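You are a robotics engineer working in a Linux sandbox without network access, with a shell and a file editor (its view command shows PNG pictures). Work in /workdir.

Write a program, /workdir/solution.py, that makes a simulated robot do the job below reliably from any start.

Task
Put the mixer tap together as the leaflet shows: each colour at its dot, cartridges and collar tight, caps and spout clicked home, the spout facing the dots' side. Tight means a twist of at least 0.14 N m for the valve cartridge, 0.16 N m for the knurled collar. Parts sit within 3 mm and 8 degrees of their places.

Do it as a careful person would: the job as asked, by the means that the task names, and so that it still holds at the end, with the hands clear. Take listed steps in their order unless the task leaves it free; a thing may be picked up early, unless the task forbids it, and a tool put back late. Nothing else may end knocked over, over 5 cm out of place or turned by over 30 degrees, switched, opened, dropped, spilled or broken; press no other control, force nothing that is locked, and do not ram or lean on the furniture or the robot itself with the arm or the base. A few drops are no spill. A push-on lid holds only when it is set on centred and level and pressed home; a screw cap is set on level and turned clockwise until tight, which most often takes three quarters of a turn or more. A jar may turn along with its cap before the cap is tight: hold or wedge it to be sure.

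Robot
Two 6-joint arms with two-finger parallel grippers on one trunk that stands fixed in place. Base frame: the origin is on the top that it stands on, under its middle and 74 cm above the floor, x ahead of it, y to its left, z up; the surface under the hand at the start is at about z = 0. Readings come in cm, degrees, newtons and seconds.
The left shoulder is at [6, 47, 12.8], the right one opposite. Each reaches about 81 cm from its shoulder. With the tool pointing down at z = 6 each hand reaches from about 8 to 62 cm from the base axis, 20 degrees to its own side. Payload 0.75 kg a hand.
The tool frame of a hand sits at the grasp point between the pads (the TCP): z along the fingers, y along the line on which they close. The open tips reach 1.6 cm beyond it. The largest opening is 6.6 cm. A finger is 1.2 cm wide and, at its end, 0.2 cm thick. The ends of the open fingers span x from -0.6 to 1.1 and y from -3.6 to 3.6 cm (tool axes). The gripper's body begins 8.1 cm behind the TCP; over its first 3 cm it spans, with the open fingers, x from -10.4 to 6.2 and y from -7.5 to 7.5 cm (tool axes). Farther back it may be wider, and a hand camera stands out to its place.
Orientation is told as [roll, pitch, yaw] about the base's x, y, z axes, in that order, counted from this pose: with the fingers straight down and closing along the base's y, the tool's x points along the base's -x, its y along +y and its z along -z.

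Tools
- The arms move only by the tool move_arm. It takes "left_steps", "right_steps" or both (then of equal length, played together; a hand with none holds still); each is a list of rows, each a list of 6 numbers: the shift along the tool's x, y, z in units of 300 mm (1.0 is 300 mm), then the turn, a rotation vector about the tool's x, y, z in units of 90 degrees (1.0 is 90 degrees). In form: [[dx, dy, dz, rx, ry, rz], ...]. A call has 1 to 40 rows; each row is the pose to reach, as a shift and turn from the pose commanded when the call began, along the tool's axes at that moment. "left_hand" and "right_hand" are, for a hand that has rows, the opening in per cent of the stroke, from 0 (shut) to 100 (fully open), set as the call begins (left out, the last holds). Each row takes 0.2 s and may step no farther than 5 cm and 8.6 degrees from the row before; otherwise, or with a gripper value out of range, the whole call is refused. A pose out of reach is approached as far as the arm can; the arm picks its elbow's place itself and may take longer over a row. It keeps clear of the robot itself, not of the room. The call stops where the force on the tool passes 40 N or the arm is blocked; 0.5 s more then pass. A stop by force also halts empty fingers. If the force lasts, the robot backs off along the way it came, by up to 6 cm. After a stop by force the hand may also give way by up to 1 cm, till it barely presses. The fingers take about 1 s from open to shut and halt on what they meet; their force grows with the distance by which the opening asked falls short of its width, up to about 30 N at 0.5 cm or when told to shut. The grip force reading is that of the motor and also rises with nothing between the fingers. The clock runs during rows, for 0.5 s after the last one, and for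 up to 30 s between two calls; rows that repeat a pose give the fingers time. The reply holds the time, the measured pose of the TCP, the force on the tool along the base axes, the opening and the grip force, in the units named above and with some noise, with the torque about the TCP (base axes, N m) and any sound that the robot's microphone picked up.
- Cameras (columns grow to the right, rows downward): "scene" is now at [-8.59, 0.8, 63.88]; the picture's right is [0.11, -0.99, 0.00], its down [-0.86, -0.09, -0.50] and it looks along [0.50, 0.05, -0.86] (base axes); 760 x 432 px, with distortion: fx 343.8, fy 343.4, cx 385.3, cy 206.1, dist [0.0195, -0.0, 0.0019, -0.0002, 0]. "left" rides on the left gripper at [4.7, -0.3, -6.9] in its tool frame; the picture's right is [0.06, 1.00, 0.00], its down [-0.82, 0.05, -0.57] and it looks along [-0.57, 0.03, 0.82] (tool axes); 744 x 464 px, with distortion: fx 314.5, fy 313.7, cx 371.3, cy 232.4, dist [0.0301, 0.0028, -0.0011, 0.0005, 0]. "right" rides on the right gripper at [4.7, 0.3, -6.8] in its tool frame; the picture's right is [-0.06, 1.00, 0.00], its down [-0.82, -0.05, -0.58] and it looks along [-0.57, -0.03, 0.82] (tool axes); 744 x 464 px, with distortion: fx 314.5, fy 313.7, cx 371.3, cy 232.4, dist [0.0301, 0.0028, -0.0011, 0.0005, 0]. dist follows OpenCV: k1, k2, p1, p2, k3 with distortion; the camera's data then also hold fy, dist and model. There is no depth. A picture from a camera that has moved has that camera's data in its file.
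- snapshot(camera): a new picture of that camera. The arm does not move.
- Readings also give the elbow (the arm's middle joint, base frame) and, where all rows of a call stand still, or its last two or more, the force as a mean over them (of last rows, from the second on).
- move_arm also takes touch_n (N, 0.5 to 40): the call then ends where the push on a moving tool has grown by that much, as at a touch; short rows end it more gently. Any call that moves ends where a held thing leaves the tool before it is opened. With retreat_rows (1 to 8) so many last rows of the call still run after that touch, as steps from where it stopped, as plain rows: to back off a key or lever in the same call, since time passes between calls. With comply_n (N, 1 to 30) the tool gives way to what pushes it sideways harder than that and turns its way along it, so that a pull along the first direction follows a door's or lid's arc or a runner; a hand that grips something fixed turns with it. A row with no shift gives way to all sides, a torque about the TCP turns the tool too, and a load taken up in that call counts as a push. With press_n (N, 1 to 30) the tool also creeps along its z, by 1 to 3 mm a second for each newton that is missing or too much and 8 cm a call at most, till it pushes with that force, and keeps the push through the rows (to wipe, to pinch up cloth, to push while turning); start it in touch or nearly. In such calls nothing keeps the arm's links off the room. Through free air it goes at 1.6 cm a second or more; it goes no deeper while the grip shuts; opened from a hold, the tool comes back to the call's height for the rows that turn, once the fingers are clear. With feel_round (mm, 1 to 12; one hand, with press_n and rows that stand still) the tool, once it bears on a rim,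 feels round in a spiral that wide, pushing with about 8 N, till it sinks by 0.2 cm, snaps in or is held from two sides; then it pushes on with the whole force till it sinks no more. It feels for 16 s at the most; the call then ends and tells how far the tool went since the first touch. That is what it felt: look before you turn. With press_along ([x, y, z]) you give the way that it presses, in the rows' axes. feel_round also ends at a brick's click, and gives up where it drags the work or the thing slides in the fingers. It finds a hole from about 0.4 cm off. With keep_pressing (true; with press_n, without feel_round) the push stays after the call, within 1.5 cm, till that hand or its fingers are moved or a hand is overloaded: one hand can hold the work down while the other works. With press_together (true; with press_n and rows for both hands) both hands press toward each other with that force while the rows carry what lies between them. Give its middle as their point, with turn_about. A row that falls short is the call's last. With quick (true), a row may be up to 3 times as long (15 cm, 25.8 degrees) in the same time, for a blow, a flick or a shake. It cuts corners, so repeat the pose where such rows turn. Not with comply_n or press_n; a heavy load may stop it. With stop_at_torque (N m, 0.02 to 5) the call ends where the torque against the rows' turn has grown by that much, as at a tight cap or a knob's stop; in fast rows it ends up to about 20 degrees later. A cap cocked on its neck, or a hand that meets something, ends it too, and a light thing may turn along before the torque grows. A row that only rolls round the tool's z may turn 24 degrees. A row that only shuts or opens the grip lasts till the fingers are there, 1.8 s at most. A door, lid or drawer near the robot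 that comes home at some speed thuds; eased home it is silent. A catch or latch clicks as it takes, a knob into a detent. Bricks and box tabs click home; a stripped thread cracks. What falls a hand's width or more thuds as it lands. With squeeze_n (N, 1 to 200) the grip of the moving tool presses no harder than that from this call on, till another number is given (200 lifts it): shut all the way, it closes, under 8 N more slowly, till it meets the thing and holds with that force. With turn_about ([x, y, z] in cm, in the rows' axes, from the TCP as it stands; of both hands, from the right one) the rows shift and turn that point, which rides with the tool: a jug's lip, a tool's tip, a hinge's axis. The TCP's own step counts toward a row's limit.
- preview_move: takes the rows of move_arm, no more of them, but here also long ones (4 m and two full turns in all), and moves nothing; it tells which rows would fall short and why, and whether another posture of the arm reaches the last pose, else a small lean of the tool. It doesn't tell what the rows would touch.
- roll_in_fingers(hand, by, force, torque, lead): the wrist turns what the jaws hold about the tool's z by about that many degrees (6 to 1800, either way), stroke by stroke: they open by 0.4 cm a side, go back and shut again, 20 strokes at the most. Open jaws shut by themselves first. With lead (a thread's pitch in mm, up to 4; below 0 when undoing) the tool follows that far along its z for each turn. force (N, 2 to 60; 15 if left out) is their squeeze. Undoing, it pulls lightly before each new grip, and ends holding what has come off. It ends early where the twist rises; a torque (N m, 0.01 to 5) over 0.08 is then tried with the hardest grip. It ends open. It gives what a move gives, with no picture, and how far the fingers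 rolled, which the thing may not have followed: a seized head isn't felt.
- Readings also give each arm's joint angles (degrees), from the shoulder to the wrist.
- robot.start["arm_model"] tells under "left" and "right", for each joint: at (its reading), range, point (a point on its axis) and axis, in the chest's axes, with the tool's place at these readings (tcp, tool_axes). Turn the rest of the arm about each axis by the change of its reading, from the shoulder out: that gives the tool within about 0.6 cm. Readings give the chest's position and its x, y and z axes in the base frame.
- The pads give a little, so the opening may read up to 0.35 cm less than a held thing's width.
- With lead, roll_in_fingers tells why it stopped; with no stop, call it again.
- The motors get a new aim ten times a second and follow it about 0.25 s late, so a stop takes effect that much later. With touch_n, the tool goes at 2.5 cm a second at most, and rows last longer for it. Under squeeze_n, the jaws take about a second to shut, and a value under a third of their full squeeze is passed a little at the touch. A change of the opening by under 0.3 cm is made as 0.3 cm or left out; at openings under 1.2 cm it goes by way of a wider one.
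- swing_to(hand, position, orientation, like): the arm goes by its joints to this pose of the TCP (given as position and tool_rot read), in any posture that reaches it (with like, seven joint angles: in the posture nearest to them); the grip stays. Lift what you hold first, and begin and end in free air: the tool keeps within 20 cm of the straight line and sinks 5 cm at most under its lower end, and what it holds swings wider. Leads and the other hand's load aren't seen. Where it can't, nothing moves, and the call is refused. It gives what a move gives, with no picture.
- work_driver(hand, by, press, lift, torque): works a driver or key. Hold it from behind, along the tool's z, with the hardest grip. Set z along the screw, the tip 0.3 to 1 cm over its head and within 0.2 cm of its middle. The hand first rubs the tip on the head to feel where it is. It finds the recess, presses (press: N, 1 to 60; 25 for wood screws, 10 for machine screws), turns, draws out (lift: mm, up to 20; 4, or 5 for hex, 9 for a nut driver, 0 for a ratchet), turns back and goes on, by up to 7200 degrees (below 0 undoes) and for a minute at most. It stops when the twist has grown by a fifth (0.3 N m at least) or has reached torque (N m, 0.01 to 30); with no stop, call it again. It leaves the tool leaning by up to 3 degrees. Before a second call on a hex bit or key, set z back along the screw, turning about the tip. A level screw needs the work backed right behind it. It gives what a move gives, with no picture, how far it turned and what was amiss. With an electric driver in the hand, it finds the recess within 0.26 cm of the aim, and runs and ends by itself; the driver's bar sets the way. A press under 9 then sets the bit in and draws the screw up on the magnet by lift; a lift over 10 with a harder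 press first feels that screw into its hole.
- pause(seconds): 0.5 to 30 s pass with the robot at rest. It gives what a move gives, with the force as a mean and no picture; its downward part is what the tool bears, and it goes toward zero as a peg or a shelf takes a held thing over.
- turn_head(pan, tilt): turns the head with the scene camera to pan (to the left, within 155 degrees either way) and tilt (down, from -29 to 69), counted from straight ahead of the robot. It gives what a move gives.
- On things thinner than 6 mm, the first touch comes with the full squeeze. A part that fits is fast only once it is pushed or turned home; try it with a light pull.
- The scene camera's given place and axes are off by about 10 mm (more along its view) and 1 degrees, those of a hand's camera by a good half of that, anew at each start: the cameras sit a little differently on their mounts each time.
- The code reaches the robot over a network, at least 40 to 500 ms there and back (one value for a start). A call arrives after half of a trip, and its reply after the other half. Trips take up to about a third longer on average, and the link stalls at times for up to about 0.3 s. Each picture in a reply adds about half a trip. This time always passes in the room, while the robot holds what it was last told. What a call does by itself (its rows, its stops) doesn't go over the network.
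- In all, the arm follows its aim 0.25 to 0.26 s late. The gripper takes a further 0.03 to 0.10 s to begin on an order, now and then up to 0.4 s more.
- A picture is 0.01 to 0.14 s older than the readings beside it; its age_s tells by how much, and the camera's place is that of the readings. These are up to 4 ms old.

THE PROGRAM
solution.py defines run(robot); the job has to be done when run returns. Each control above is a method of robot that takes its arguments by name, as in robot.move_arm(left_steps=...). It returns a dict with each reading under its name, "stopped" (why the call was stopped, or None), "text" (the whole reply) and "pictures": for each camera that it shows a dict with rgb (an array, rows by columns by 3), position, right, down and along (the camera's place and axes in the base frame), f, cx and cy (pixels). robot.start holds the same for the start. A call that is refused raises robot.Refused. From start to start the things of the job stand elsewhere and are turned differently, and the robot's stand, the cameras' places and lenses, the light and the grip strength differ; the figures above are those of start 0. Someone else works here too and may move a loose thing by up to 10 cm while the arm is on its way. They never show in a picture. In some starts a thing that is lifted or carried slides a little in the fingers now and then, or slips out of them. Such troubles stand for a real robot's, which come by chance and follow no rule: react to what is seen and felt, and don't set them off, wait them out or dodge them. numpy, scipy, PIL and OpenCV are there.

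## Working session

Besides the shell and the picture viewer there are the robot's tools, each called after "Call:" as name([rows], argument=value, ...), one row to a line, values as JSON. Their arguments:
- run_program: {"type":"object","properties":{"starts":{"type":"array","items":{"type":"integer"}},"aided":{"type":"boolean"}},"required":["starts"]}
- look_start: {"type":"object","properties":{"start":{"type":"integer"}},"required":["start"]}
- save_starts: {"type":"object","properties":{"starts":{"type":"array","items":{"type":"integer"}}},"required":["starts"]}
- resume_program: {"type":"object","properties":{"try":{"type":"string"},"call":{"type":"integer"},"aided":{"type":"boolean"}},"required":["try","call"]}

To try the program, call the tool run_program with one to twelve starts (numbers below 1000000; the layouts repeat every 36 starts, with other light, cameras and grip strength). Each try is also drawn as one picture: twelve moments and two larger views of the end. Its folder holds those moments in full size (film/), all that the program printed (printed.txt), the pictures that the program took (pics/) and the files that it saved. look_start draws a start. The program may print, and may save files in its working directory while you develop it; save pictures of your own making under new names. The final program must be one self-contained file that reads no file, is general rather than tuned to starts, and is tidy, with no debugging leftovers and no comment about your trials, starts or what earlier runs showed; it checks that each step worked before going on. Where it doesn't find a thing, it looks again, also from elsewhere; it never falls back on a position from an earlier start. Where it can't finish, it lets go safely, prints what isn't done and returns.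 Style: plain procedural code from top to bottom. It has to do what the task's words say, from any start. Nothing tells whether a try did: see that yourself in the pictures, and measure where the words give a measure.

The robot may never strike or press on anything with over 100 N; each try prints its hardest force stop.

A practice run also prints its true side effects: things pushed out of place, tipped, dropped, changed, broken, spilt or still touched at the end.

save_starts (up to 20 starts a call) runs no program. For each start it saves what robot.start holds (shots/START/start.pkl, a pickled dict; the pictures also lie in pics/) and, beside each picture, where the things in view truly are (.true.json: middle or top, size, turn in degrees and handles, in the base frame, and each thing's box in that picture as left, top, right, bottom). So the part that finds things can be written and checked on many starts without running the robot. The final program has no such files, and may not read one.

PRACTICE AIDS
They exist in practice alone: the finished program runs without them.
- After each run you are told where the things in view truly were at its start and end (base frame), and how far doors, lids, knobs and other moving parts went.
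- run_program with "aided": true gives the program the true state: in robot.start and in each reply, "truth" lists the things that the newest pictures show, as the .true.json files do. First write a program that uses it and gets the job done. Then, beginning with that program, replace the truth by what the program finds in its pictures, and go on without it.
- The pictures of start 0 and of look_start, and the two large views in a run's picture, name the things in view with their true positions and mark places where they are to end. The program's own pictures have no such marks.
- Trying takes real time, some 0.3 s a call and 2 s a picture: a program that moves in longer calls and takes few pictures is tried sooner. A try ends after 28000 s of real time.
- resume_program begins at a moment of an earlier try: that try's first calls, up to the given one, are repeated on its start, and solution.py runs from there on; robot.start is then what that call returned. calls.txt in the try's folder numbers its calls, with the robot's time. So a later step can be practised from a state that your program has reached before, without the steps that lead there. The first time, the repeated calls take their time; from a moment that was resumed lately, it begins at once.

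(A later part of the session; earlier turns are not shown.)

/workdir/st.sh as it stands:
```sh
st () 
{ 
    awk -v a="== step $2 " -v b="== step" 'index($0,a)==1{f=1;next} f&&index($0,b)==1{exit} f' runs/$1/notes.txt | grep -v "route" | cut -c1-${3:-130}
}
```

```bash
cd /workdir; cat > t56.py <<'EOF'
import glob,re,numpy as np
rows=[]
for d in sorted(glob.glob('runs/062*')):
    for st in open(d+'/notes.txt').read().split('== step')[1:]:
        L=st.splitlines(); t=[l for l in L if 'TEST DROP' in l]
        if not t: continue
        l=t[0]; name=l.split('TEST DROP ')[1].split(' [')[0]; V=[np.array(x.replace(',',' ').split(),float) for x in re.findall(r'\[([-\d., e]+)\]',l)]
        tilts=[float(x) for x in re.findall(r'\]\), ([-\d.]+)\)',l)]
        ok='NOT DONE' not in st
        C=sorted(zip(V[1:],tilts),key=lambda c:np.hypot(*(c[0]-V[0])[:2]))
        rows.append((name.split()[-1] if 'seal' not in name else name,ok,d[9:].replace('start',''),int(L[0].split()[0]),V[0],C,st.count('found again'),st.count('FAILED'),l.split()[-1]))
f=lambda v:' '.join('%.1f'%x for x in v)
for n in sorted({r[0] for r in rows}):
    R=[r for r in rows if r[0]==n]; print(n,'%d/%d'%(sum(r[1] for r in R),len(R)))
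    for r in R:
        if not r[1] or r[6]!=1 or r[7]: print('   ','ok ' if r[1] else 'BAD','%s:%d'%(r[2],r[3]),'from',f(r[4]),'->',' ; '.join(f(c)+' t%d'%t for c,t in r[5]),'f%d F%d'%(r[6],r[7]),r[8])
EOF
python3 t56.py
```

```text
bush 4/9
    BAD 12:13 from -0.3 -3.8 13.0 -> -76.5 49.5 -73.3 t180 f0 F0 1823
    BAD 13:13 from -9.5 -13.8 12.8 -> -8.0 -14.8 1.3 t90 f0 F0 1881
    BAD 14:13 from 0.1 -0.3 10.8 -> -0.4 0.2 7.5 t107 f0 F0 1881
    BAD 16:13 from -5.8 0.1 11.4 -> -15.3 0.6 1.3 t90 f0 F0 2826
    BAD 9:13 from -5.2 0.8 11.8 ->  f0 F0 2415
cap 9/20
    ok  11:11 from -6.2 -3.4 15.4 -> -17.9 -4.6 0.6 t180 f2 F1 1426
    BAD 12:11 from 3.0 -6.8 12.7 -> 15.2 -4.6 0.6 t180 ; 0.2 7.3 10.9 t0 f2 F1 1376
    BAD 13:10 from -0.1 7.7 13.7 -> -19.1 6.2 0.6 t0 ; -18.1 42.8 0.9 t90 f0 F1 1520
    BAD 14:10 from 3.6 6.5 12.7 -> 17.6 6.6 0.9 t90 ; -20.7 14.2 0.6 t0 f0 F0 1255
    BAD 14:11 from 4.0 -4.3 12.5 -> 3.5 -4.1 3.0 t0 ; 17.6 6.6 0.9 t90 f0 F0 1415
    BAD 16:10 from -12.8 -6.0 15.1 -> -6.2 2.9 0.9 t90 ; -23.8 15.1 0.6 t0 f1 F1 2249
    BAD 16:11 from -6.7 -9.6 12.3 -> -9.8 -7.4 0.6 t180 ; -6.2 2.9 0.9 t90 f1 F11 2406
    BAD 17:10 from 0.2 5.5 12.8 -> 9.7 6.1 0.6 t0 ; -10.8 11.0 0.6 t0 f0 F1 1202
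    BAD 6:10 from -3.5 3.6 15.0 ->  f1 F0 1728
    BAD 8:10 from -2.2 6.4 12.5 -> -12.5 19.7 0.6 t0 ; -18.7 20.3 0.9 t90 f3 F3 1332
    BAD 9:10 from -11.8 3.5 6.0 -> -13.6 3.7 0.9 t90 ; -14.4 12.7 0.6 t0 f3 F4 1756
    BAD 9:11 from -5.5 -5.2 14.8 ->  f0 F0 2216
cartridge 5/8
    ok  12:3 from 2.2 -7.5 10.6 -> 13.4 -13.3 1.4 t90 ; 0.2 7.3 8.1 t0 f1 F1 484
    ok  14:2 from 6.0 6.4 10.8 -> 6.0 11.7 1.4 t90 ; -0.9 28.8 1.4 t90 f2 F0 414
    BAD 16:2 from -0.2 7.9 7.9 -> -0.0 8.1 8.6 t0 ; 14.1 30.9 1.4 t90 f0 F0 365
    BAD 16:3 from 4.9 -9.5 10.6 -> 5.1 -9.6 2.3 t54 ; -0.0 8.1 8.6 t0 f1 F0 561
    BAD 9:2 from 0.2 9.4 8.0 -> 1.3 15.9 1.4 t90 ; 18.4 27.9 1.4 t90 f0 F1 364
    ok  9:3 from -1.6 -8.2 8.1 -> -4.8 -18.0 1.4 t90 ; 1.3 15.9 1.4 t90 f1 F1 541
collar 8/10
    ok  10:15 from 0.3 -0.2 10.2 -> 12.2 -12.0 0.9 t0 f1 F1 1882
    ok  12:15 from 0.0 -0.0 9.8 -> 0.1 -0.2 7.6 t0 f0 F0 2044
    ok  16:15 from 0.0 -0.1 9.9 -> 0.1 0.6 7.6 t0 f0 F0 3092
    BAD 17:15 from 2.4 3.8 14.9 -> 9.9 3.6 0.9 t180 f3 F1 1751
    BAD 6:15 from 0.9 1.4 14.9 -> 14.1 10.5 0.9 t180 f2 F12 4502
    ok  9:15 from -0.1 0.3 14.6 ->  f0 F0 2603
handle 20/20
    ok  11:9 from 1.5 -10.1 14.6 -> 2.2 -24.2 0.8 t180 ; 0.0 7.5 9.4 t180 f1 F1 1204
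    ok  13:8 from -0.3 14.1 14.3 -> 0.3 14.0 1.7 t37 ; -12.6 -28.0 0.8 t0 f1 F7 1226
    ok  14:9 from -3.1 -15.8 14.4 -> -8.8 -19.8 0.8 t0 ; -0.5 7.7 8.9 t180 f1 F1 1161
    ok  16:8 from -2.9 15.8 9.6 -> -3.2 16.2 1.4 t21 ; -8.2 -12.6 0.8 t0 f2 F0 993
    ok  16:9 from -3.6 -9.3 10.7 -> -1.6 -17.5 0.8 t180 ; -0.0 8.1 9.8 t0 f2 F0 2085
    ok  9:9 from -3.5 -8.8 12.6 -> -8.4 -17.4 0.8 t0 ; -0.1 7.8 9.4 t0 f1 F1 1633
ring 20/20
    ok  10:4 from -4.6 9.1 13.0 -> -16.7 3.6 0.4 t180 ; -12.2 -8.7 0.4 t0 f2 F1 669
    ok  11:5 from 0.1 -7.5 14.2 -> 0.2 -7.5 4.8 t0 ; 0.1 7.5 4.8 t0 f0 F0 827
    ok  12:4 from 1.7 8.5 14.8 -> 15.7 15.6 0.4 t180 ; -8.3 -18.5 0.4 t0 f0 F1 755
    ok  16:5 from -2.4 -7.6 11.3 -> -20.7 -8.8 0.4 t0 ; 16.8 8.7 0.4 t0 f0 F0 784
    ok  17:5 from 0.1 -7.5 13.1 -> -0.5 -8.0 4.8 t0 ; -0.3 7.0 4.8 t180 f0 F0 826
    ok  6:5 from -0.1 -7.2 17.4 ->  f0 F0 784
    ok  8:4 from 0.6 6.8 17.2 -> 0.1 7.3 4.8 t0 ; -15.8 -38.1 0.4 t0 f0 F0 739
seat seal 14/20
    BAD 13:0 from -2.5 10.5 9.2 -> -25.1 3.3 0.4 t0 ; -20.0 -17.1 0.4 t0 ; -35.8 8.6 -73.6 t0 f0 F0 105
    BAD 14:1 from 2.3 -4.9 9.0 -> 4.7 -4.1 0.8 t136 ; -0.5 7.8 4.8 t0 ; 3.6 23.0 0.4 t0 f0 F0 220
    BAD 16:0 from 0.9 13.9 9.4 -> 2.5 33.6 0.9 t90 ; -15.7 -7.1 0.4 t0 ; 12.5 38.7 0.4 t0 f0 F0 128
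    ok  17:0 from -1.4 10.8 9.0 -> -3.7 14.8 0.4 t0 ; 26.9 19.9 0.4 t0 ; 1.7 -34.7 0.4 t0 f2 F1 113
    BAD 6:0 from -4.0 5.4 8.6 -> -4.5 5.8 2.8 t0 ; -14.8 23.5 0.4 t0 ; -23.7 -10.9 0.4 t0 f0 F0 109
    BAD 6:1 from -6.1 -22.0 8.3 -> -6.3 -21.5 0.4 t0 ; -4.5 5.8 2.8 t0 ; -14.8 23.5 0.4 t0 f0 F0 260
    BAD 9:0 from 2.1 13.9 8.2 -> -5.0 17.2 0.9 t90 ; -10.3 14.6 0.4 t0 ; -9.6 -21.4 0.4 t0 f0 F0 107
shroud 16/20
    ok  11:6 from 5.5 8.7 13.5 -> 15.8 8.2 1.7 t0 ; -17.2 -13.5 1.7 t0 f2 F0 876
    BAD 11:7 from -11.2 -10.6 13.5 -> -29.4 -7.7 1.9 t91 ; 0.0 7.5 6.9 t0 f0 F0 988
    BAD 13:6 from 3.1 12.3 13.5 -> 11.5 -38.0 1.7 t0 ; -80.2 40.6 -72.0 t91 f9 F13 806
    ok  13:7 from -0.1 -7.4 16.4 -> -17.6 -2.9 2.0 t91 f0 F0 1198
    ok  14:6 from 1.2 6.6 13.0 -> 3.9 -22.5 2.0 t91 ; -11.9 -26.6 1.7 t0 f0 F0 982
    BAD 14:7 from -3.6 -12.6 13.3 -> 3.9 -22.5 2.0 t91 ; -28.0 -29.4 1.7 t0 f1 F1 1009
    ok  16:6 from -0.9 7.2 11.7 -> -0.5 8.4 9.9 t26 ; -13.8 -0.4 1.7 t0 f0 F0 834
    ok  6:6 from 0.9 8.2 13.0 ->  f0 F0 812
    BAD 6:7 from 5.9 -8.7 12.9 ->  f1 F2 863
    ok  9:6 from -3.2 12.6 12.6 ->  f2 F11 972
spout seal 7/10
    BAD 10:14 from 9.0 23.3 14.7 -> 9.3 23.5 1.6 t0 f0 F0 1756
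    ok  11:14 from 0.0 0.1 12.5 -> 0.0 0.1 7.1 t8 f0 F0 1957
    ok  13:14 from 0.1 -0.1 9.8 -> 0.4 -0.3 6.3 t43 f1 F1 2096
    BAD 16:14 from 13.2 24.9 12.0 -> 16.1 12.0 1.2 t90 ; 2.5 33.6 0.9 t90 f0 F0 2962
    BAD 17:14 from 8.4 15.8 17.1 -> 39.1 34.3 1.2 t90 f0 F0 1626
    ok  9:14 from -0.9 1.1 11.9 ->  f0 F0 2548
strainer 8/10
    ok  10:12 from 0.1 -0.3 11.6 -> 0.5 0.2 4.8 t0 f0 F0 1585
    BAD 14:12 from 3.9 14.3 16.1 -> 4.6 17.7 0.4 t180 f2 F2 1569
    BAD 16:12 from 3.1 2.1 11.6 -> 6.1 3.7 0.4 t0 f0 F0 2665
    ok  17:12 from 12.8 3.9 11.3 -> 11.7 2.0 0.4 t180 f2 F1 1450
    ok  6:12 from -0.9 1.6 11.9 ->  f0 F0 4221
    ok  9:12 from -0.2 0.2 14.0 ->  f0 F0 2351
```

```bash
cd /workdir && . ./st.sh; for c in 12:4 16:5 13:7 14:6 16:6 6:6 16:2 9:2 14:13 17:10 16:12 6:1 13:14; do echo "#### $c"; st 062_start${c%:*} ${c#*:} 110 | awk '/TEST DROP/{f=1} f' | grep -v "DROPPED\|  at \|shut\|square\|in hand\|last\|askew\|press\|TEST\|NOT DONE" | head -7; done
```

```text
#### 12:4
  placed [44.9, 14.0, 0.4] tilt 180 yaw -41.0
  in place 0.10 caught 0.12 [0.68 0.68 1.14] [44.9, 14.0, 0.4] tilt 180 yaw -41.0
#### 16:5
  placed [13.6, -6.2, 0.4] tilt 0 yaw -5.0
  in place 0.20 caught 0.16 [ 0.   -0.48  0.99] [13.6, -6.2, 0.4] tilt 0 yaw -5.0
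#### 13:7
  placed [16.4, -4.7, 2.0] tilt 91 yaw -135.0
  in place 0.53 caught 0.47 [-0.36  0.2   0.65] [16.4, -4.7, 2.0] tilt 91 yaw -135.0
#### 14:6
  placed [28.8, -24.7, 2.0] tilt 91 yaw 162.0
  in place 0.48 caught 0.43 [ 0.   -0.4   0.65] [28.8, -24.7, 2.0] tilt 91 yaw 162.0
#### 16:6
  placed [34.0, 10.8, 9.9] tilt 26 yaw 73.0
  in place 0.27 caught 0.35 [-0.68  0.28  0.72] [34.0, 10.8, 9.9] tilt 26 yaw 73.0
#### 6:6
  placed unseen
  in place 0.16 caught 0.16 [-0.12  0.4   0.95] unseen
#### 16:2
STOP left ['stopped in row 4 (left hand): the held thing left the tool; the commanded pose is now the measured
#### 9:2
  placed [36.2, 18.5, 1.4] tilt 90 yaw -117.0
  screwed 0 w0.00 z0.01
  placed [36.2, 18.5, 1.4] tilt 90 yaw -117.0
red cartridge red left [34.77 10.16] cost 4.9 head -60 pitch 0 w 2.7 ('relay', array([20.4, 32.8,  0. ]))
  locate [-0.35  0.71  0.  ] 0.16
  FAILED [34.96 10.17 12.  ] 
#### 14:13
  placed [24.5, -2.0, 7.5] tilt 107 yaw -146.0
  tamp [ 0.38 -0.24  1.25] [-0.5  3.5  6.6] 1.48 1.25
STOP left ['stopped in row 3 (left hand): the held thing left the tool; the commanded pose is now the measured
  tamp [ 0.39 -0.27  1.38] [1.2 0.8 0.4] 1.33 1.38
  tamp [ 0.23 -0.24  1.1 ] [ 1.1 -2.  -1.5] 1.33 1.1
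#### 17:10
  placed [39.5, 14.7, 0.6] tilt 0 yaw 108.0
  placed [39.5, 14.7, 0.6] tilt 0 yaw 108.0
red cap red left [29.76 15.97] cost 5.6 head -29 pitch 0 w 1.8 ('relay', array([22.8, 30.4,  0. ]))
  locate [-0.25  0.18  0.  ] 0.16
  FAILED [29.76 15.86 15.74] 
#### 16:12
#### 6:1
#### 13:14
  placed [34.4, -2.1, 6.3] tilt 43 yaw 137.0
  tamp [ 0.07 -0.1  -0.05] [-2.9 -5.  -2.5] 1.8 -0.05
  in place 0.41 caught 0.35 [ 0.16 -0.08  0.99] [34.4, -2.1, 6.3] tilt 43 yaw 137.0
```

```bash
cd /workdir && wc -l src/*.py && cat src/f_job.py
```

```text
  121 src/a_base.py
  182 src/b_calib.py
  190 src/c_shapes.py
  223 src/d_find.py
  179 src/e_move.py
  274 src/e_plan.py
  591 src/f_job.py
 1760 total


# ---------------------------------------------------------------- the job

PARKED = (24, 8, 22, 0, 0)
LOOKOUTS = [PARKED, (33, 20, 20, -30, 15), (44, 15, 23, 0, -5), (42, 40, 22, 10, -10), (44, 60, 21, -10, 0),
            (38, 68, 20, -40, -10), (38, 55, 20, -100, -10), (32, 30, 20, -120, 0), (30, 45, 21, -50, 25),
            (28, 40, 20, 50, -25), (36, 64, 20, 65, 10), (27, 62, 20, 150, 0), (36, 10, 20, 150, -10)]
WAYPOINTS = [(40, 55, 17, 0, 0), (36, 25, 19, 0, 0)]
WORKING_HEADING, HOVER, LIFT, ENTRY, RELAY_COST = 45, 5.0, 3.0, 1.4, 4.0

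# For each part: the fingertips' height over its foot, its width there and the squeeze; then the heights of its foot
# as it passes each rim of what it goes onto, as it is let go, and at home.
PARTS = {name: dict(zip(('tip', 'width', 'squeeze', 'rims', 'release', 'home'), values)) for name, values in {
    'seat seal': (0.42, 1.8, 5, [6.4], 5.98, 4.4),
    'red cartridge': (1.35, 2.7, 20, [6.4], 5.75, 5.7), 'blue cartridge': (1.35, 2.7, 20, [6.4], 5.75, 5.7),
    'base ring': (0.27, 4.6, 10, [11.0, 7.6, 6.4], 4.6, 4.4), 'shroud': (2.0, 4.0, 26, [11.0, 8.0, 6.4], 5.4, 5.2),
    'handle': (0.9, 2.2, 26, [11.0], 8.75, 8.6),
    'red cap': (0.3, 1.8, 28, [11.0], 10.45, 10.4), 'blue cap': (0.3, 1.8, 28, [11.0], 10.45, 10.4),
    'strainer': (0.4, 2.5, 24, [7.4], 7.0, 4.4), 'bush': (0.65, 2.5, 26, [7.4], 6.8, 5.2),
    'spout seal': (0.45, 2.5, 2.5, [7.4], 7.1, 6.6), 'collar': (0.6, 4.4, 15, [7.4], 6.75, 6.7),
    'spout': (0, 1.8, 30, [7.8], 5.6, 5.4)}.items()}
# For the parts that sink into a bore: the opening, and the fingertips' height over the foot, to feel that they are down.
SUNKEN = {'seat seal': (0, 0.85), 'strainer': (0, 1.8), 'bush': (1.4, 1.85), 'spout seal': (1.85, 0.8)}
DROOP = frame(p=2.6 * UP) @ frame(turn(1, 5)) @ frame(p=-2.6 * UP)  # how the loose spout leans in the collar
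SLIPS = np.stack(np.meshgrid(np.arange(-10, 11), [0], np.arange(-10, 11), indexing='ij'), -1)[:, 0] / 10
PECKS = 0.075 * np.sqrt(np.arange(22))[:, None] * turn(2, 137.5 * np.arange(22))[..., 0]  # a spiral of places to try
LEAFLET = [('seat seal', 'red'), ('seat seal', 'blue'), ('red cartridge', 'red'), ('blue cartridge', 'blue'),
           ('base ring', 'red'), ('base ring', 'blue'), ('shroud', 'red'), ('shroud', 'blue'),
           ('handle', 'red'), ('handle', 'blue'), ('red cap', 'red'), ('blue cap', 'blue'),
           ('strainer', 'middle'), ('bush', 'middle'), ('spout seal', 'middle'), ('collar', 'middle'), ('spout', 'middle')]


def begin(robot):
    for hand in SIDE:
        mount = np.linalg.inv(read_tool(hand, robot.start)) @ stated_pose(robot.start['pictures'][hand])
        ARM[hand] = {'base': np.eye(4), 'offset': np.zeros(6), 'tips': frame(p=[0.38, 0, 1.72]),
                     'stated mount': mount, 'mount': mount, 'load': None}
        take_readings(hand, robot.start)
        ARM[hand]['command'] = ARM[hand]['q']
        anchor(robot, hand)
        follow(robot, hand, sweep(ARM[hand]['q'], aloft(hand, *PARKED)))


def tour(hand):
    """Joint angles from which a hand's camera sees the whole table: the lookouts, and halfway to each."""
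    corners = np.array([aloft(hand, *lookout) for lookout in LOOKOUTS + [PARKED]])
    return np.stack([(corners[:-1] + corners[1:]) / 2, corners[1:]], 1).reshape(-1, 6)


def survey(robot):
    """Find the tap and its parts in pictures by both hands; if something is missing, again from twice as many places."""
    for step in (2, 1):
        views = []
        for hand in SIDE:
            for q in tour(hand)[step - 1::step]:
                follow(robot, hand, sweep(ARM[hand]['q'], q))
                views.append(look(robot, hand))
        WORLD.clear()
        with suppress(ValueError, IndexError):  # too few features to work with
            calibrate(views)
            find_tap(views)
        if 'tap' in WORLD:
            find_rack(views)
            WORLD['things'] = find_things(views, [name for name, _ in LEAFLET])
            note('survey', len(WORLD['things']), [(t['name'], '%.2f' % t['score']) for t in WORLD['things'][-4:]], DEBUG['tap'][0], DEBUG['rack'])  # DEBUG
            if len(WORLD['things']) == len(LEAFLET):
                break


def travel(robot, hand, goal, anyhow=False):
    """Go through free air to the joint angles, with the other arm parked."""
    for other in SIDE:
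        if other != hand and np.abs(ARM[other]['q'] - aloft(other, *PARKED)).max() > 3:
            go(robot, other, aloft(other, *PARKED), anyhow=True)
    return go(robot, hand, goal, anyhow)


def go(robot, hand, goal, anyhow=False):
    """Take the best way to the joint angles if it is free, or anyhow. Returns whether the hand got there."""
    arm, load = ARM[hand], ARM[hand]['load']
    anchor(robot, hand)
    points = carry(load['held'], filling(SHAPES[load['name']], 0.8)) if load else np.zeros((0, 3))
    corners, free = route(hand, goal, arm['width'], obstacles(load), points)
    note('  route', hand, len(corners), 'lack %.1f gap %.1f' % DEBUG['lack'], np.array([tips(hand, q)[2, 3] for q in corners]))  # DEBUG
    if not free and not anyhow:
        return False
    for corner in corners:
        if np.abs(corner - arm['q']).max() > 0.8 and not follow(robot, hand, sweep(arm['q'], corner)):
            return False
    return True


def measure_seats(robot):
    """Where each arm finds each boss that it can work on: by a look from close by, turned as it will work there,
    and by a touch on its rim."""
    WORLD['seats'] = {}
    for hand in SIDE:
        for boss, y in sorted(WORLD['bosses'].items(), key=lambda item: SIDE[hand] * item[1]):
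            shape, seat = SHAPES[boss + ' boss'], WORLD['tap'] @ frame(p=[0, y, 0])
            rim = tip_frame(shape[0]['T'][:3, 3] + shape[0]['height'] * UP, SIDE[hand] * WORKING_HEADING)
            if not np.isfinite(strain(hand, shifted(seat @ rim, np.outer([0, 2.2, 4.5], UP))).max()):
                continue
            jaws(robot, hand, 4.6)
            travel(robot, hand, joints_for(hand, backed(seat @ rim, 2.2)))
            view = look(robot, hand)
            log('seat', view, boss=boss)  # DEBUG
            seat, score = fit(shape, seat, [view], sliding(1.2), 0.12)
            note('seat', hand, boss, (seat - WORLD['tap'] @ frame(p=[0, y, 0]))[:3, 3], '%.2f' % score)  # DEBUG
            if score > 0.15:
                jaws(robot, hand, 2 * shape[0]['hole'] + 0.2)
                settle(robot, hand, backed(seat @ rim, 0.7), 0.1)
                height = feel_height(robot, hand, seat @ rim)
                WORLD['seats'][hand, boss] = fit(shape, shifted(seat, height * UP), [view], sliding(0.4), 0.1, rounds=4)[0]
                slide(robot, hand, backed(tips(hand), 3))


def locate(thing, view, reach):
    """Measure a thing from close by. Returns whether it is still there, and lies much as it did."""
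    name, upright = thing['name'], thing['pose'][2, 2] > 0.7
    shape, typical = SHAPES[name], TYPICAL_LIKENESS[name]
    turns = 8 * reach * (name in ('handle', 'spout') or not upright)
    spans = np.array(sliding(reach, turns), float)
    if name == 'spout':
        spans[:2, :3] = thing['pose'][:3, :2].T * [[0.3 * reach], [reach]] * [1, 1, 0]
    pose, score = fit(shape, thing['pose'], [view], spans, 0.12, rounds=3)
    note('  locate', (pose - thing['pose'])[:3, 3], '%.2f' % score)  # DEBUG
    log('locate', view, name=name, pose=pose)  # DEBUG
    if score < 0.9 * typical and name != 'spout' and pose[2, 3] < 4:
        other, better = recognise(name, middle_of(name, pose) * [1, 1, 0], [view], 2)
        if better > max(1.2 * score, 0.75 * typical):
            note('  lies otherwise', (other - thing['pose'])[:3, 3], '%.2f' % better)  # DEBUG
            thing.update(pose=other, lost=False)
            return False
    thing['lost'] = score < (0.3 if thing.get('sought') else 0.5) * typical
    if not thing['lost']:
        thing['pose'] = pose
    return not thing['lost']


def likeness_in_hand(robot, hand):
    """How well a new picture shows the load at each shift along the pads."""
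    load, view = ARM[hand]['load'], look(robot, hand)
    squash = np.diag([1, (ARM[hand]['width'] + 0.1) / PARTS['spout seal']['width'] if load['name'] == 'spout seal' else 1, 1, 1])
    scores = likeness(SHAPES[load['name']], tips(hand) @ shifted(squash @ load['gripped'], SLIPS.reshape(-1, 3)), [view], (), 0.15)
    log('held', view, name=load['name'], pose=tips(hand) @ load['gripped'])  # DEBUG
    return np.maximum(scores / max(scores.max(), 0.25) - 0.3, 0).reshape(SLIPS.shape[:2])


def check_load(robot, hand):
    """Measure how far the load has slid in the fingers, by how it looks now and how it looked when it was gripped."""
    load = ARM[hand]['load']
    match = cv2.filter2D(likeness_in_hand(robot, hand), -1, load['first look'], borderType=cv2.BORDER_CONSTANT)
    slip = SLIPS.reshape(-1, 3)[((match + 0.3) * np.exp(-np.abs(SLIPS) @ [0.3, 0, 0.1])).argmax()]
    note('  in hand', slip, '%.2f' % (match.max() / (1e-9 + (load['first look'] ** 2).sum())), 'w', ARM[hand]['width'], truth_of(robot, hand, load, False))  # DEBUG
    load['held'] = shifted(load['gripped'], slip)


def sight_spigot(robot, hand, seat):
    """Measure with the other hand's camera how the held spout's spigot hangs over the collar. Returns whether both are seen."""
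    load, watcher, views = ARM[hand]['load'], next(other for other in SIDE if other != hand), []
    resting, collar = load['pose'], shifted(seat, (PARTS['collar']['home'] - 0.5) * UP)
    load['pose'] = tips(hand) @ load['held']
    jaws(robot, watcher, FULL_OPENING)
    for q in viewpoints(watcher, seat[:3, 3] + 8.6 * UP):
        if go(robot, watcher, q):
            views.append(look(robot, watcher))
    pose, load['pose'] = load['pose'], resting
    if not views:
        return False
    hanging = moved(SHAPES['spigot'], frame(p=-arch(75)))
    top = fit(hanging, pose @ frame(p=arch(75)), views, np.diag([0, 0, 1.6, 10, 10, 0])[2:5], 0.2, rounds=1)[0]
    spigot, score = fit(SHAPES['spigot'], top @ frame(p=-arch(75)), views, np.diag([0.3, 0.3, 0.3, 2.4, 2.4, 0])[:5], 0.15, rounds=4)
    seen, also = fit(SHAPES['collar'], collar, views, sliding(0.8) + [[0, 0, 0.4, 0, 0, 0]], 0.12, moved(SHAPES['spigot'], spigot), 4)
    note('  spigot', (spigot - pose)[:3, 3], 'tilt', np.degrees(spigot[:2, 2]), '%.2f' % score, 'collar', (seen - collar)[:3, 3], '%.2f' % also, 'w', ARM[hand]['width'])  # DEBUG
    for view in views:  # DEBUG
        log('watch', view, name='spigot', pose=spigot)  # DEBUG
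        log('watch', view, name='collar', pose=seen)  # DEBUG
    load['held'] = np.linalg.inv(tips(hand)) @ shifted(spigot, (collar - seen)[:3, 3])
    return min(score, also) > 0.12


def ranged(thing, views):
    """The pose of a thing to go for. Seen at a flat angle, a slight error in the table's height makes a large one in the
    range, so for the smallest parts that is then taken from two views."""
    name, pose = thing['name'], thing['pose']
    sight = middle_of(name, pose) - views[-1]['T'][:3, 3]
    sight /= length(sight)
    if len(views) < 2 or sight[2] < -0.62 or name not in SUNKEN and 'cap' not in name:
        return pose
    across = np.cross(sight, UP) / length(sight[:2])
    spans = np.c_[[1.4 * sight, 0.12 * across, 0.12 * np.cross(sight, across)], np.zeros((3, 3))]
    note('  ranged', (fit(SHAPES[name], pose, views, spans, 0.12)[0] - pose)[:3, 3])  # DEBUG
    return fit(SHAPES[name], pose, views, spans, 0.12)[0]


def close_on(robot, hand, thing):
    """Come in to a thing, measuring it on the way, and shut the fingers. Returns whether they hold it."""
    grip, views = ARM[hand]['grip'], []
    for reach, back in ((1.5, 2.2), (0.4, 0.7)):
        views.append(look(robot, hand))
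        if not locate(thing, views[-1], reach):
            return False
        pose = ranged(thing, views)
        if not settle(robot, hand, backed(pose @ grip['T'], back), 0.1 * back + 0.03):
            return False
    if abs(lower(robot, hand, pose @ grip['T'])) > 0.22:
        return False
    note('  at', (np.linalg.inv(pose @ grip['T']) @ tips(hand))[:3, 3])  # DEBUG
    jaws(robot, hand, 0, PARTS[thing['name']]['squeeze'])
    note('  shut', ARM[hand]['width'], (np.linalg.inv(pose @ grip['T']) @ tips(hand))[:3, 3], 'elbow %.0f' % ARM[hand]['q'][2])  # DEBUG
    if not -0.5 - 0.9 * (thing['name'] == 'spout seal') < ARM[hand]['width'] - grip['width'] < 0.3:
        return False
    held = np.linalg.inv(tips(hand)) @ pose
    held[1, 3] -= (held @ grip['T'])[1, 3]
    thing.update(held=held, gripped=held, width=ARM[hand]['width'], tried=[], sought=False)
    ARM[hand]['load'] = thing
    thing['first look'] = likeness_in_hand(robot, hand)
    return True


def held_squarely(hand):
    """Whether the fingers have shut at the right depth, and the load looks as if it sat where it should between them."""
    arm, load = ARM[hand], ARM[hand]['load']
    sight = arm['tips'][:3, 3] - arm['mount'][:3, 3] + middle_of(load['name'], load['held'])
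    near = (length(np.cross(SLIPS, sight)) < 0.2 * length(sight)) & (length(SLIPS) < 0.6)
    note('  square %.2f %.2f' % ((load['held'] @ arm['grip']['T'])[2, 3], load['first look'][near].max()))  # DEBUG
    return abs((load['held'] @ arm['grip']['T'])[2, 3]) < 0.22 and load['first look'][near].max() > 0.5


def grasp(robot, thing, move):
    """Go to a thing and take hold of it, afresh if it doesn't sit squarely. Returns whether it is held."""
    hand, grip = move['hand'], move['grip']
    thing['pose'], ARM[hand]['grip'] = thing['pose'] @ move['turn'], grip
    jaws(robot, hand, grip['opening'])
    if not travel(robot, hand, joints_for(hand, backed(thing['pose'] @ grip['T'], HOVER))):
        return False
    for attempts_left in (2, 1, 0):
        if not close_on(robot, hand, thing):
            return False
        if not attempts_left or thing['name'] == 'spout' or grip['rank'] == 2 or held_squarely(hand):
            return True
        note('  REGRIP')  # DEBUG
        let_go(robot, hand, HOVER)
        jaws(robot, hand, grip['opening'])


def let_go(robot, hand, back):
    """Open the fingers a little and draw back along them."""
    ARM[hand]['load'], grip = None, ARM[hand]['grip']
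    relax(robot, hand)
    jaws(robot, hand, max(ARM[hand]['width'] + 0.6, min(grip['width'] + 0.9, grip['opening'])))
    slide(robot, hand, backed(tips(hand), back))


def set_down(robot, hand, place):
    """Put the load down at that place, or, if there is no way there, back where it came from."""
    arm, load = ARM[hand], ARM[hand]['load']
    for place, anyhow in ((place, False), (load['pose'], True)):
        above = joints_for(hand, shifted(place, LIFT * UP) @ np.linalg.inv(load['held']))
        if arm['load'] and travel(robot, hand, above, anyhow):
            check_load(robot, hand)
< truncated lines 272-311 >
...tip'] - (at(0) - seat)[2, 3], 0)  # the fingertips go no lower than planned
            depth = max(rim - 0.55, release)
            if depth > rim - 0.15 or not settle(robot, hand, at(rim + 0.3, offset), 0.05):
                return False
            above = (tips(hand) - at(rim + 0.3, offset))[:3, 3]  # DEBUG
            if load['name'] not in ('spout', 'spout seal', 'seat seal'):
                wriggle(robot, hand, at(depth, offset), 0.13)
            short = lower(robot, hand, at(depth, offset))
            if not ARM[hand]['load']:
                return False
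            note('  down %.2f' % depth, offset[:2], above, (tips(hand) - at(depth, offset))[:3, 3], ARM[hand]['force'], *DEBUG['shorts'])  # DEBUG
            if short < 0.2 + 0.01 * attempt:
                break
        else:
            return False
        seat = shifted(seat, (tips(hand) - at(depth))[:3, 3] * [1, 1, 0])
    if depth > release:
        lower(robot, hand, at(release))
        note('  down', (tips(hand) - at(release))[:3, 3], ARM[hand]['force'], *DEBUG['shorts'])  # DEBUG
    if ARM[hand]['load'] and load['name'] != 'spout':  # DEBUG
        log('last', look(robot, hand), name=load['name'], pose=tips(hand) @ load['held'])  # DEBUG
        note('  last', truth_of(robot, hand, load, False))  # DEBUG
    return ARM[hand]['load'] is load


def insert(robot, hand, boss, angle):
    """Bring the load down onto its boss, or lift it off again if it won't go. Returns whether it left the fingers there."""
    load = ARM[hand]['load']
    part, seat = PARTS[load['name']], WORLD['seats'].get((hand, boss), WORLD['tap']) @ yawed(angle)
    entry = shifted(seat, (part['rims'][0] + ENTRY) * UP) @ np.linalg.inv(load['held'])
    down = travel(robot, hand, joints_for(hand, entry)) and work_down(robot, hand, seat)
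    there = length((tips(hand) - entry)[:2, 3]) < 2.5
    if there and not down and ARM[hand]['load']:
        slide(robot, hand, shifted(tips(hand), max((entry - tips(hand))[2, 3], 0) * UP))
    if not down and (ARM[hand]['load'] or not there):
        return False
    let_go(robot, hand, max((entry - tips(hand))[2, 3], 3))
    load.update(pose=shifted(seat, part['home'] * UP), lost=False)
    log('placed', look(robot, hand), name=load['name'], pose=load['pose'], boss=boss)  # DEBUG
    note('  placed', truth_of(robot, hand, load, False))  # DEBUG
    return True


def over(hand, thing, height):
    """The fingertips' frame, pointing straight down, at a height over the foot of a thing."""
    return tip_frame(thing['pose'][:3, 3] + height * UP, heading_of(tips(hand)) + 180)


def tamp(robot, hand, thing):
    """Push a part down in its bore with the fingertips, and stir it if it resists. Returns whether it is down."""
    opening, height = SUNKEN[thing['name']]
    top, short = over(hand, thing, height), 0
    jaws(robot, hand, opening, 10)
    for radius in (0, 0.3, 0.45):
        settle(robot, hand, backed(top, short + 0.3 if radius else 2.4), 0.06)
        if radius:
            wriggle(robot, hand, backed(top, max(short - 0.8, 0)), radius)
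        short = min(lower(robot, hand, top), 2.4)
        note('  tamp', (tips(hand) - top)[:3, 3], ARM[hand]['force'], ARM[hand]['width'], *DEBUG['shorts'])  # DEBUG
        if short < 0.4:
            break
    else:
        thing['pose'] = shifted(thing['pose'], (height + short - SHAPES[thing['name']][0]['height']) * UP)
    slide(robot, hand, backed(top, 4.2))
    jaws(robot, hand, 3.5)
    return short < 0.4


def in_place(robot, hand, thing, boss):
    """Whether pictures from two sides show a thing at home. If not, note that it is caught higher up, askew or gone."""
    name, views = thing['name'], [look(robot, hand)]
    slide(robot, hand, tips(hand) @ yawed(-80 * SIDE[hand]))
    views.append(look(robot, hand))
    others = [s for other in WORLD['things'] if other.get('fitted') for s in moved(SHAPES[other['name']], other['pose'])]
    others += moved(SHAPES[boss + ' boss'], WORLD['seats'][hand, boss])
    turns = 45 * (name == 'handle')
    seen, home = fit(SHAPES[name], thing['pose'], views, sliding(0.3, turns) + [[0, 0, 0.3, 0, 0, 0]], 0.15, others)
    pose, caught = fit(SHAPES[name], shifted(thing['pose'], 2.5 * UP), views, sliding(0.6, turns) + [[0, 0, 1.7, 0, 0, 0]], 0.2, others, 2)
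    note('  in place %.2f caught %.2f' % (home, caught), (pose - thing['pose'])[:3, 3], truth_of(robot, hand, thing, False))  # DEBUG
    for view in views:  # DEBUG
        log('in place', view, name=name, pose=thing['pose'], boss=boss, others=others)  # DEBUG
    if name not in SUNKEN and caught > max(1.1 * home, 0.9 * TYPICAL_LIKENESS[name]):
        thing['pose'] = pose
        return False
    if home < 0.4 * TYPICAL_LIKENESS[name]:
        return not search(robot, thing, gone=False)
    askew = wrap(heading_of(seen) - heading_of(thing['pose']), 90)
    note('  askew %.1f' % askew)  # DEBUG
    thing['pose'] = thing['pose'] @ yawed(askew)
    return abs(askew) < 6


def click_cap(robot, hand, cap):
    """Press a cap home with the tips of the shut fingers. Returns whether it has clicked."""
    if not clicked():
        top = over(hand, cap, 1.2)
        jaws(robot, hand, 0, 10)
        if settle(robot, hand, backed(top, 0.5), 0.08) and slide(robot, hand, top, 0.3):
            press_home(robot, hand)
        slide(robot, hand, backed(top, 2.5))
    log('pressed', look(robot, hand), name=cap['name'], pose=cap['pose'])  # DEBUG
    note('  placed', truth_of(robot, hand, cap, False))  # DEBUG
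    return clicked()


def tighten(robot, hand, thing, boss):
    """Screw a thing down by quarter turns of the wrist, till the twist has shown in two grips that it is tight."""
    arm, seat, part = ARM[hand], WORLD['seats'][hand, boss], PARTS[thing['name']]
    heading = heading_of(seat) + SIDE[hand] * 90 + 45
    hold = tip_frame(seat[:3, 3] + 6.9 * UP, heading) @ frame(p=arm['tips'][:3, 3] * [1, 1, 0])
    roll, turned, tight = np.eye(6)[5] * SIDE[hand], 0, 0
    jaws(robot, hand, part['width'] + 0.9)
    travel(robot, hand, joints_for(hand, backed(hold, 3.5)))
    settle(robot, hand, backed(hold, 2), 0.1)
    twists = []  # DEBUG
    while turned < 2000 and tight < 2:
        settle(robot, hand, hold, 0.15)
        jaws(robot, hand, 0, 19 if thing['name'] == 'collar' else 25)
        twists.append('w%.2f z%.2f' % (arm['width'], tips(hand)[2, 3] - hold[2, 3]))  # DEBUG
        if arm['width'] < 0.7 * part['width']:
            jaws(robot, hand, part['width'] + 0.8)
            break
        start, step, twist = arm['command'], 90 if turned < 900 else 18, 0
        for angle in range(step, 91, step):
            drive(robot, hand, [start + angle * roll] * 2)
            turned, before, twist = turned + step, twist, arm['torque'][2]
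            twists.append('%.2f' % twist)  # DEBUG
            if twist >= 0.25 or before >= 0.18:  # a twist that stays just short of the mark means that the fingers slip
                tight += 1 if twist >= 0.25 else 0.5
                break
        drive(robot, hand, [arm['command'] - 15 * max(twist - 0.05, 0) * roll])
        jaws(robot, hand, part['width'] + 0.8)
        drive(robot, hand, [start])
    slide(robot, hand, backed(tips(hand), 4.5))
    thing['pose'] = shifted(thing['pose'], -0.5 * (tight >= 2) * UP)
    note('  screwed', turned, ' '.join(twists))  # DEBUG
    log('screwed', look(robot, hand), name=thing['name'], pose=thing['pose'], boss=boss)  # DEBUG
    note('  placed', truth_of(robot, hand, thing, False))  # DEBUG
    return tight >= 2 and turned > 500


def finish_spout(robot, spout):
    """Turn the spout toward the dots, in as many grips as that takes, and then click it home."""
    def askew():
        return wrap(heading_of(WORLD['tap']) + 180 - heading_of(spout['pose']))
    spout['pose'] = spout['pose'] @ DROOP
    for _ in range(8):
        move = plan_swivel(spout, askew())
        if move is None:
            break
        hand, last, home = move['hand'], move['angle'] == askew(), False
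        note('swivel', hand, '%.0f of %.0f' % (move['angle'], askew()), 'cost %.1f' % move['cost'], describe(spout['pose'] @ move['grip']['T']))  # DEBUG
        if grasp(robot, spout, move):
            ARM[hand]['load'], angle = None, askew() if last else move['angle']
            axis = WORLD['seats'].get((hand, 'middle'), WORLD['tap'])
            turns = axis @ yawed(np.linspace(0, angle, int(abs(angle) / 2.5) + 2)) @ np.linalg.inv(axis)
            start = tips(hand)  # DEBUG
            follow(robot, hand, joints_for(hand, turns @ tips(hand)))
            note('  turned %.1f' % angle, (tips(hand) - turns[-1] @ start)[:3, 3], ARM[hand]['force'])  # DEBUG
            spout['pose'] = turns[-1] @ spout['pose']
            if last and abs(angle) < 5:
                settle(robot, hand, spout['pose'] @ np.linalg.inv(DROOP) @ np.linalg.inv(spout['pose']) @ tips(hand), 0.1)
                spy(robot, hand, 'straight', spout)  # DEBUG
                press_home(robot, hand)
                home = clicked()
                spout['pose'] = spout['pose'] @ np.linalg.inv(DROOP) if home else spout['pose']
        elif spout['lost']:
            break
        let_go(robot, hand, HOVER)
        found = locate(spout, look(robot, hand), 0.8)
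        spy(robot, hand, 'released', spout)  # DEBUG
        note('  placed', truth_of(robot, hand, spout, False), 'askew %.1f' % askew())  # DEBUG
        if home:
            return found and clicked() and abs(askew()) < 7
    return False


def search(robot, thing, gone=True):
    """Look for a thing round its last place; if it is known to be gone from there, then farther off and less choosily."""
    others = [other for other in WORLD['things'] if other is not thing]
    spot, views = thing['pose'][:3, 3] * [1, 1, 0], []

    def off_sight(choice):
        camera = flange(choice[0], choice[1]) @ ARM[choice[0]]['mount']
        sight = spot - camera[:3, 3]
        return length(sight) * (3 - 2 * sight @ camera[:3, 2] / length(sight))
    choices = sorted([(hand, q) for hand in SIDE for q in tour(hand)], key=off_sight)
    stages = [(choices[:6], 14, [0.75, 0.6]), (choices[6:14], 25, [0.75, 0.48]), (choices[14::2], 200, [0.75, 0.42])]
    for group, radius, standards in stages if gone else [(choices[:6], 14, [0.75])]:
        for hand, q in sorted(group, key=lambda choice: (choice[0], choice[1][5])):
            travel(robot, hand, q)
            if ARM[hand]['width'] < FULL_OPENING - 0.3:
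                jaws(robot, hand, FULL_OPENING)
            view = look(robot, hand)
            views.append(view if thing['name'] == 'spout' else without_edges_of(obstacles(thing).data, view))
            log('search', views[-1], name=thing['name'], pose=thing['pose'])  # DEBUG
        found = find_things(views, [thing['name']], others, length(TABLE - spot) < radius, standards=standards)
        if found:
            note('  found again', (found[0]['pose'] - thing['pose'])[:3, 3])  # DEBUG
            thing.update(pose=found[0]['pose'], lost=False, sought=True)
            return True
    return False


def secure(robot, hand, thing, boss):
    """Finish the fitting of a thing that has been let go on its boss. Returns whether it then sits as it should."""
    name = thing['name']
    if name == 'spout':
        return finish_spout(robot, thing)
    if 'cap' in name:
        return click_cap(robot, hand, thing)
    if 'cartridge' in name or name == 'collar':
        return tighten(robot, hand, thing, boss)
    return (name not in SUNKEN or tamp(robot, hand, thing)) and in_place(robot, hand, thing, boss)


def install(robot, name, boss):
    """Fetch a part, by way of other places on the table if need be, and fit it. Returns whether that worked."""
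    loose = [thing for thing in WORLD['things'] if thing['name'] == name and not thing.get('fitted')]
    if not loose:
        loose = [{'name': name, 'pose': WORLD['tap'], 'lost': True}]
        WORLD['things'] += loose
    thing = max(loose, key=lambda thing: (np.linalg.inv(WORLD['tap']) @ thing['pose'])[1, 3] * WORLD['bosses'][boss])
    SOUNDS.clear()
    for _ in range(14):
        if thing.get('lost') and not search(robot, thing):
            return False
        move = plan(thing, boss)
        if move is None and thing.get('sought'):
            return False
        if move is None:
            thing['lost'] = True
            continue
        hand = move['hand']
        note(name, boss, hand, thing['pose'][:2, 3], 'cost %.1f' % move['cost'], describe(thing['pose'] @ move['turn'] @ move['grip']['T']), 'w', move['grip']['width'], '' if move['place'] is None else ('relay', move['place'][:3, 3]))  # DEBUG
        tried = thing.get('tried', []) + [(hand, thing['pose'] @ move['turn'] @ move['grip']['T'])]
        if not grasp(robot, thing, move):
            note('  FAILED', tips(hand)[:3, 3], truth_of(robot, hand, thing))  # DEBUG
            if not thing.get('lost'):
                thing['tried'] = tried
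                let_go(robot, hand, 3)
            continue
        spy(robot, hand, 'gripped')  # DEBUG
        if name == 'spout':  # it is heavy: till it has been measured, reckon that it hangs lower
            thing['held'] = thing['held'] @ frame(p=-UP)
        lifted = slide(robot, hand, shifted(tips(hand), (LIFT + 1.7 * (name == 'spout')) * UP))
        spy(robot, hand, 'lifted')  # DEBUG
        if lifted and move['place'] is None and insert(robot, hand, boss, move['angle']):
            thing['fitted'] = secure(robot, hand, thing, boss)
            if thing['fitted'] or name == 'spout':
                return thing['fitted']
        if ARM[hand]['load']:
            set_down(robot, hand, thing['pose'] if move['place'] is None else move['place'])
            thing['tried'] = tried
    return False


def withdraw(robot):
    """Put back whatever a hand still holds, and take both hands clear of the work."""
    for hand in SIDE:
        if ARM[hand]['load']:
            set_down(robot, hand, ARM[hand]['load']['pose'])
    for hand in SIDE:
        go(robot, hand, aloft(hand, *PARKED), anyhow=True)


def run(robot):
    steps = list(LEAFLET)
    try:
        begin(robot)
        survey(robot)
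        if 'things' in WORLD:
            furnish()
            measure_seats(robot)
            checkpoint(robot, 0)  # DEBUG
            if 'work' in globals(): return work(robot, 0)  # DEBUG
            while steps and install(robot, *steps[0]):
                steps.pop(0)
                checkpoint(robot, len(LEAFLET) - len(steps))  # DEBUG
            if steps: checkpoint(robot, 99)  # DEBUG
        else:
            print('The tap body was not found.')
    except Exception as error:
        print('The work was broken off:', error)
        import traceback; traceback.print_exc()  # DEBUG
    if 'fixtures' in WORLD:
        with suppress(robot.Refused):
            withdraw(robot)
    if steps:
        print('Not done:', '; '.join(f'{name} at the {boss} boss' for name, boss in steps))
```

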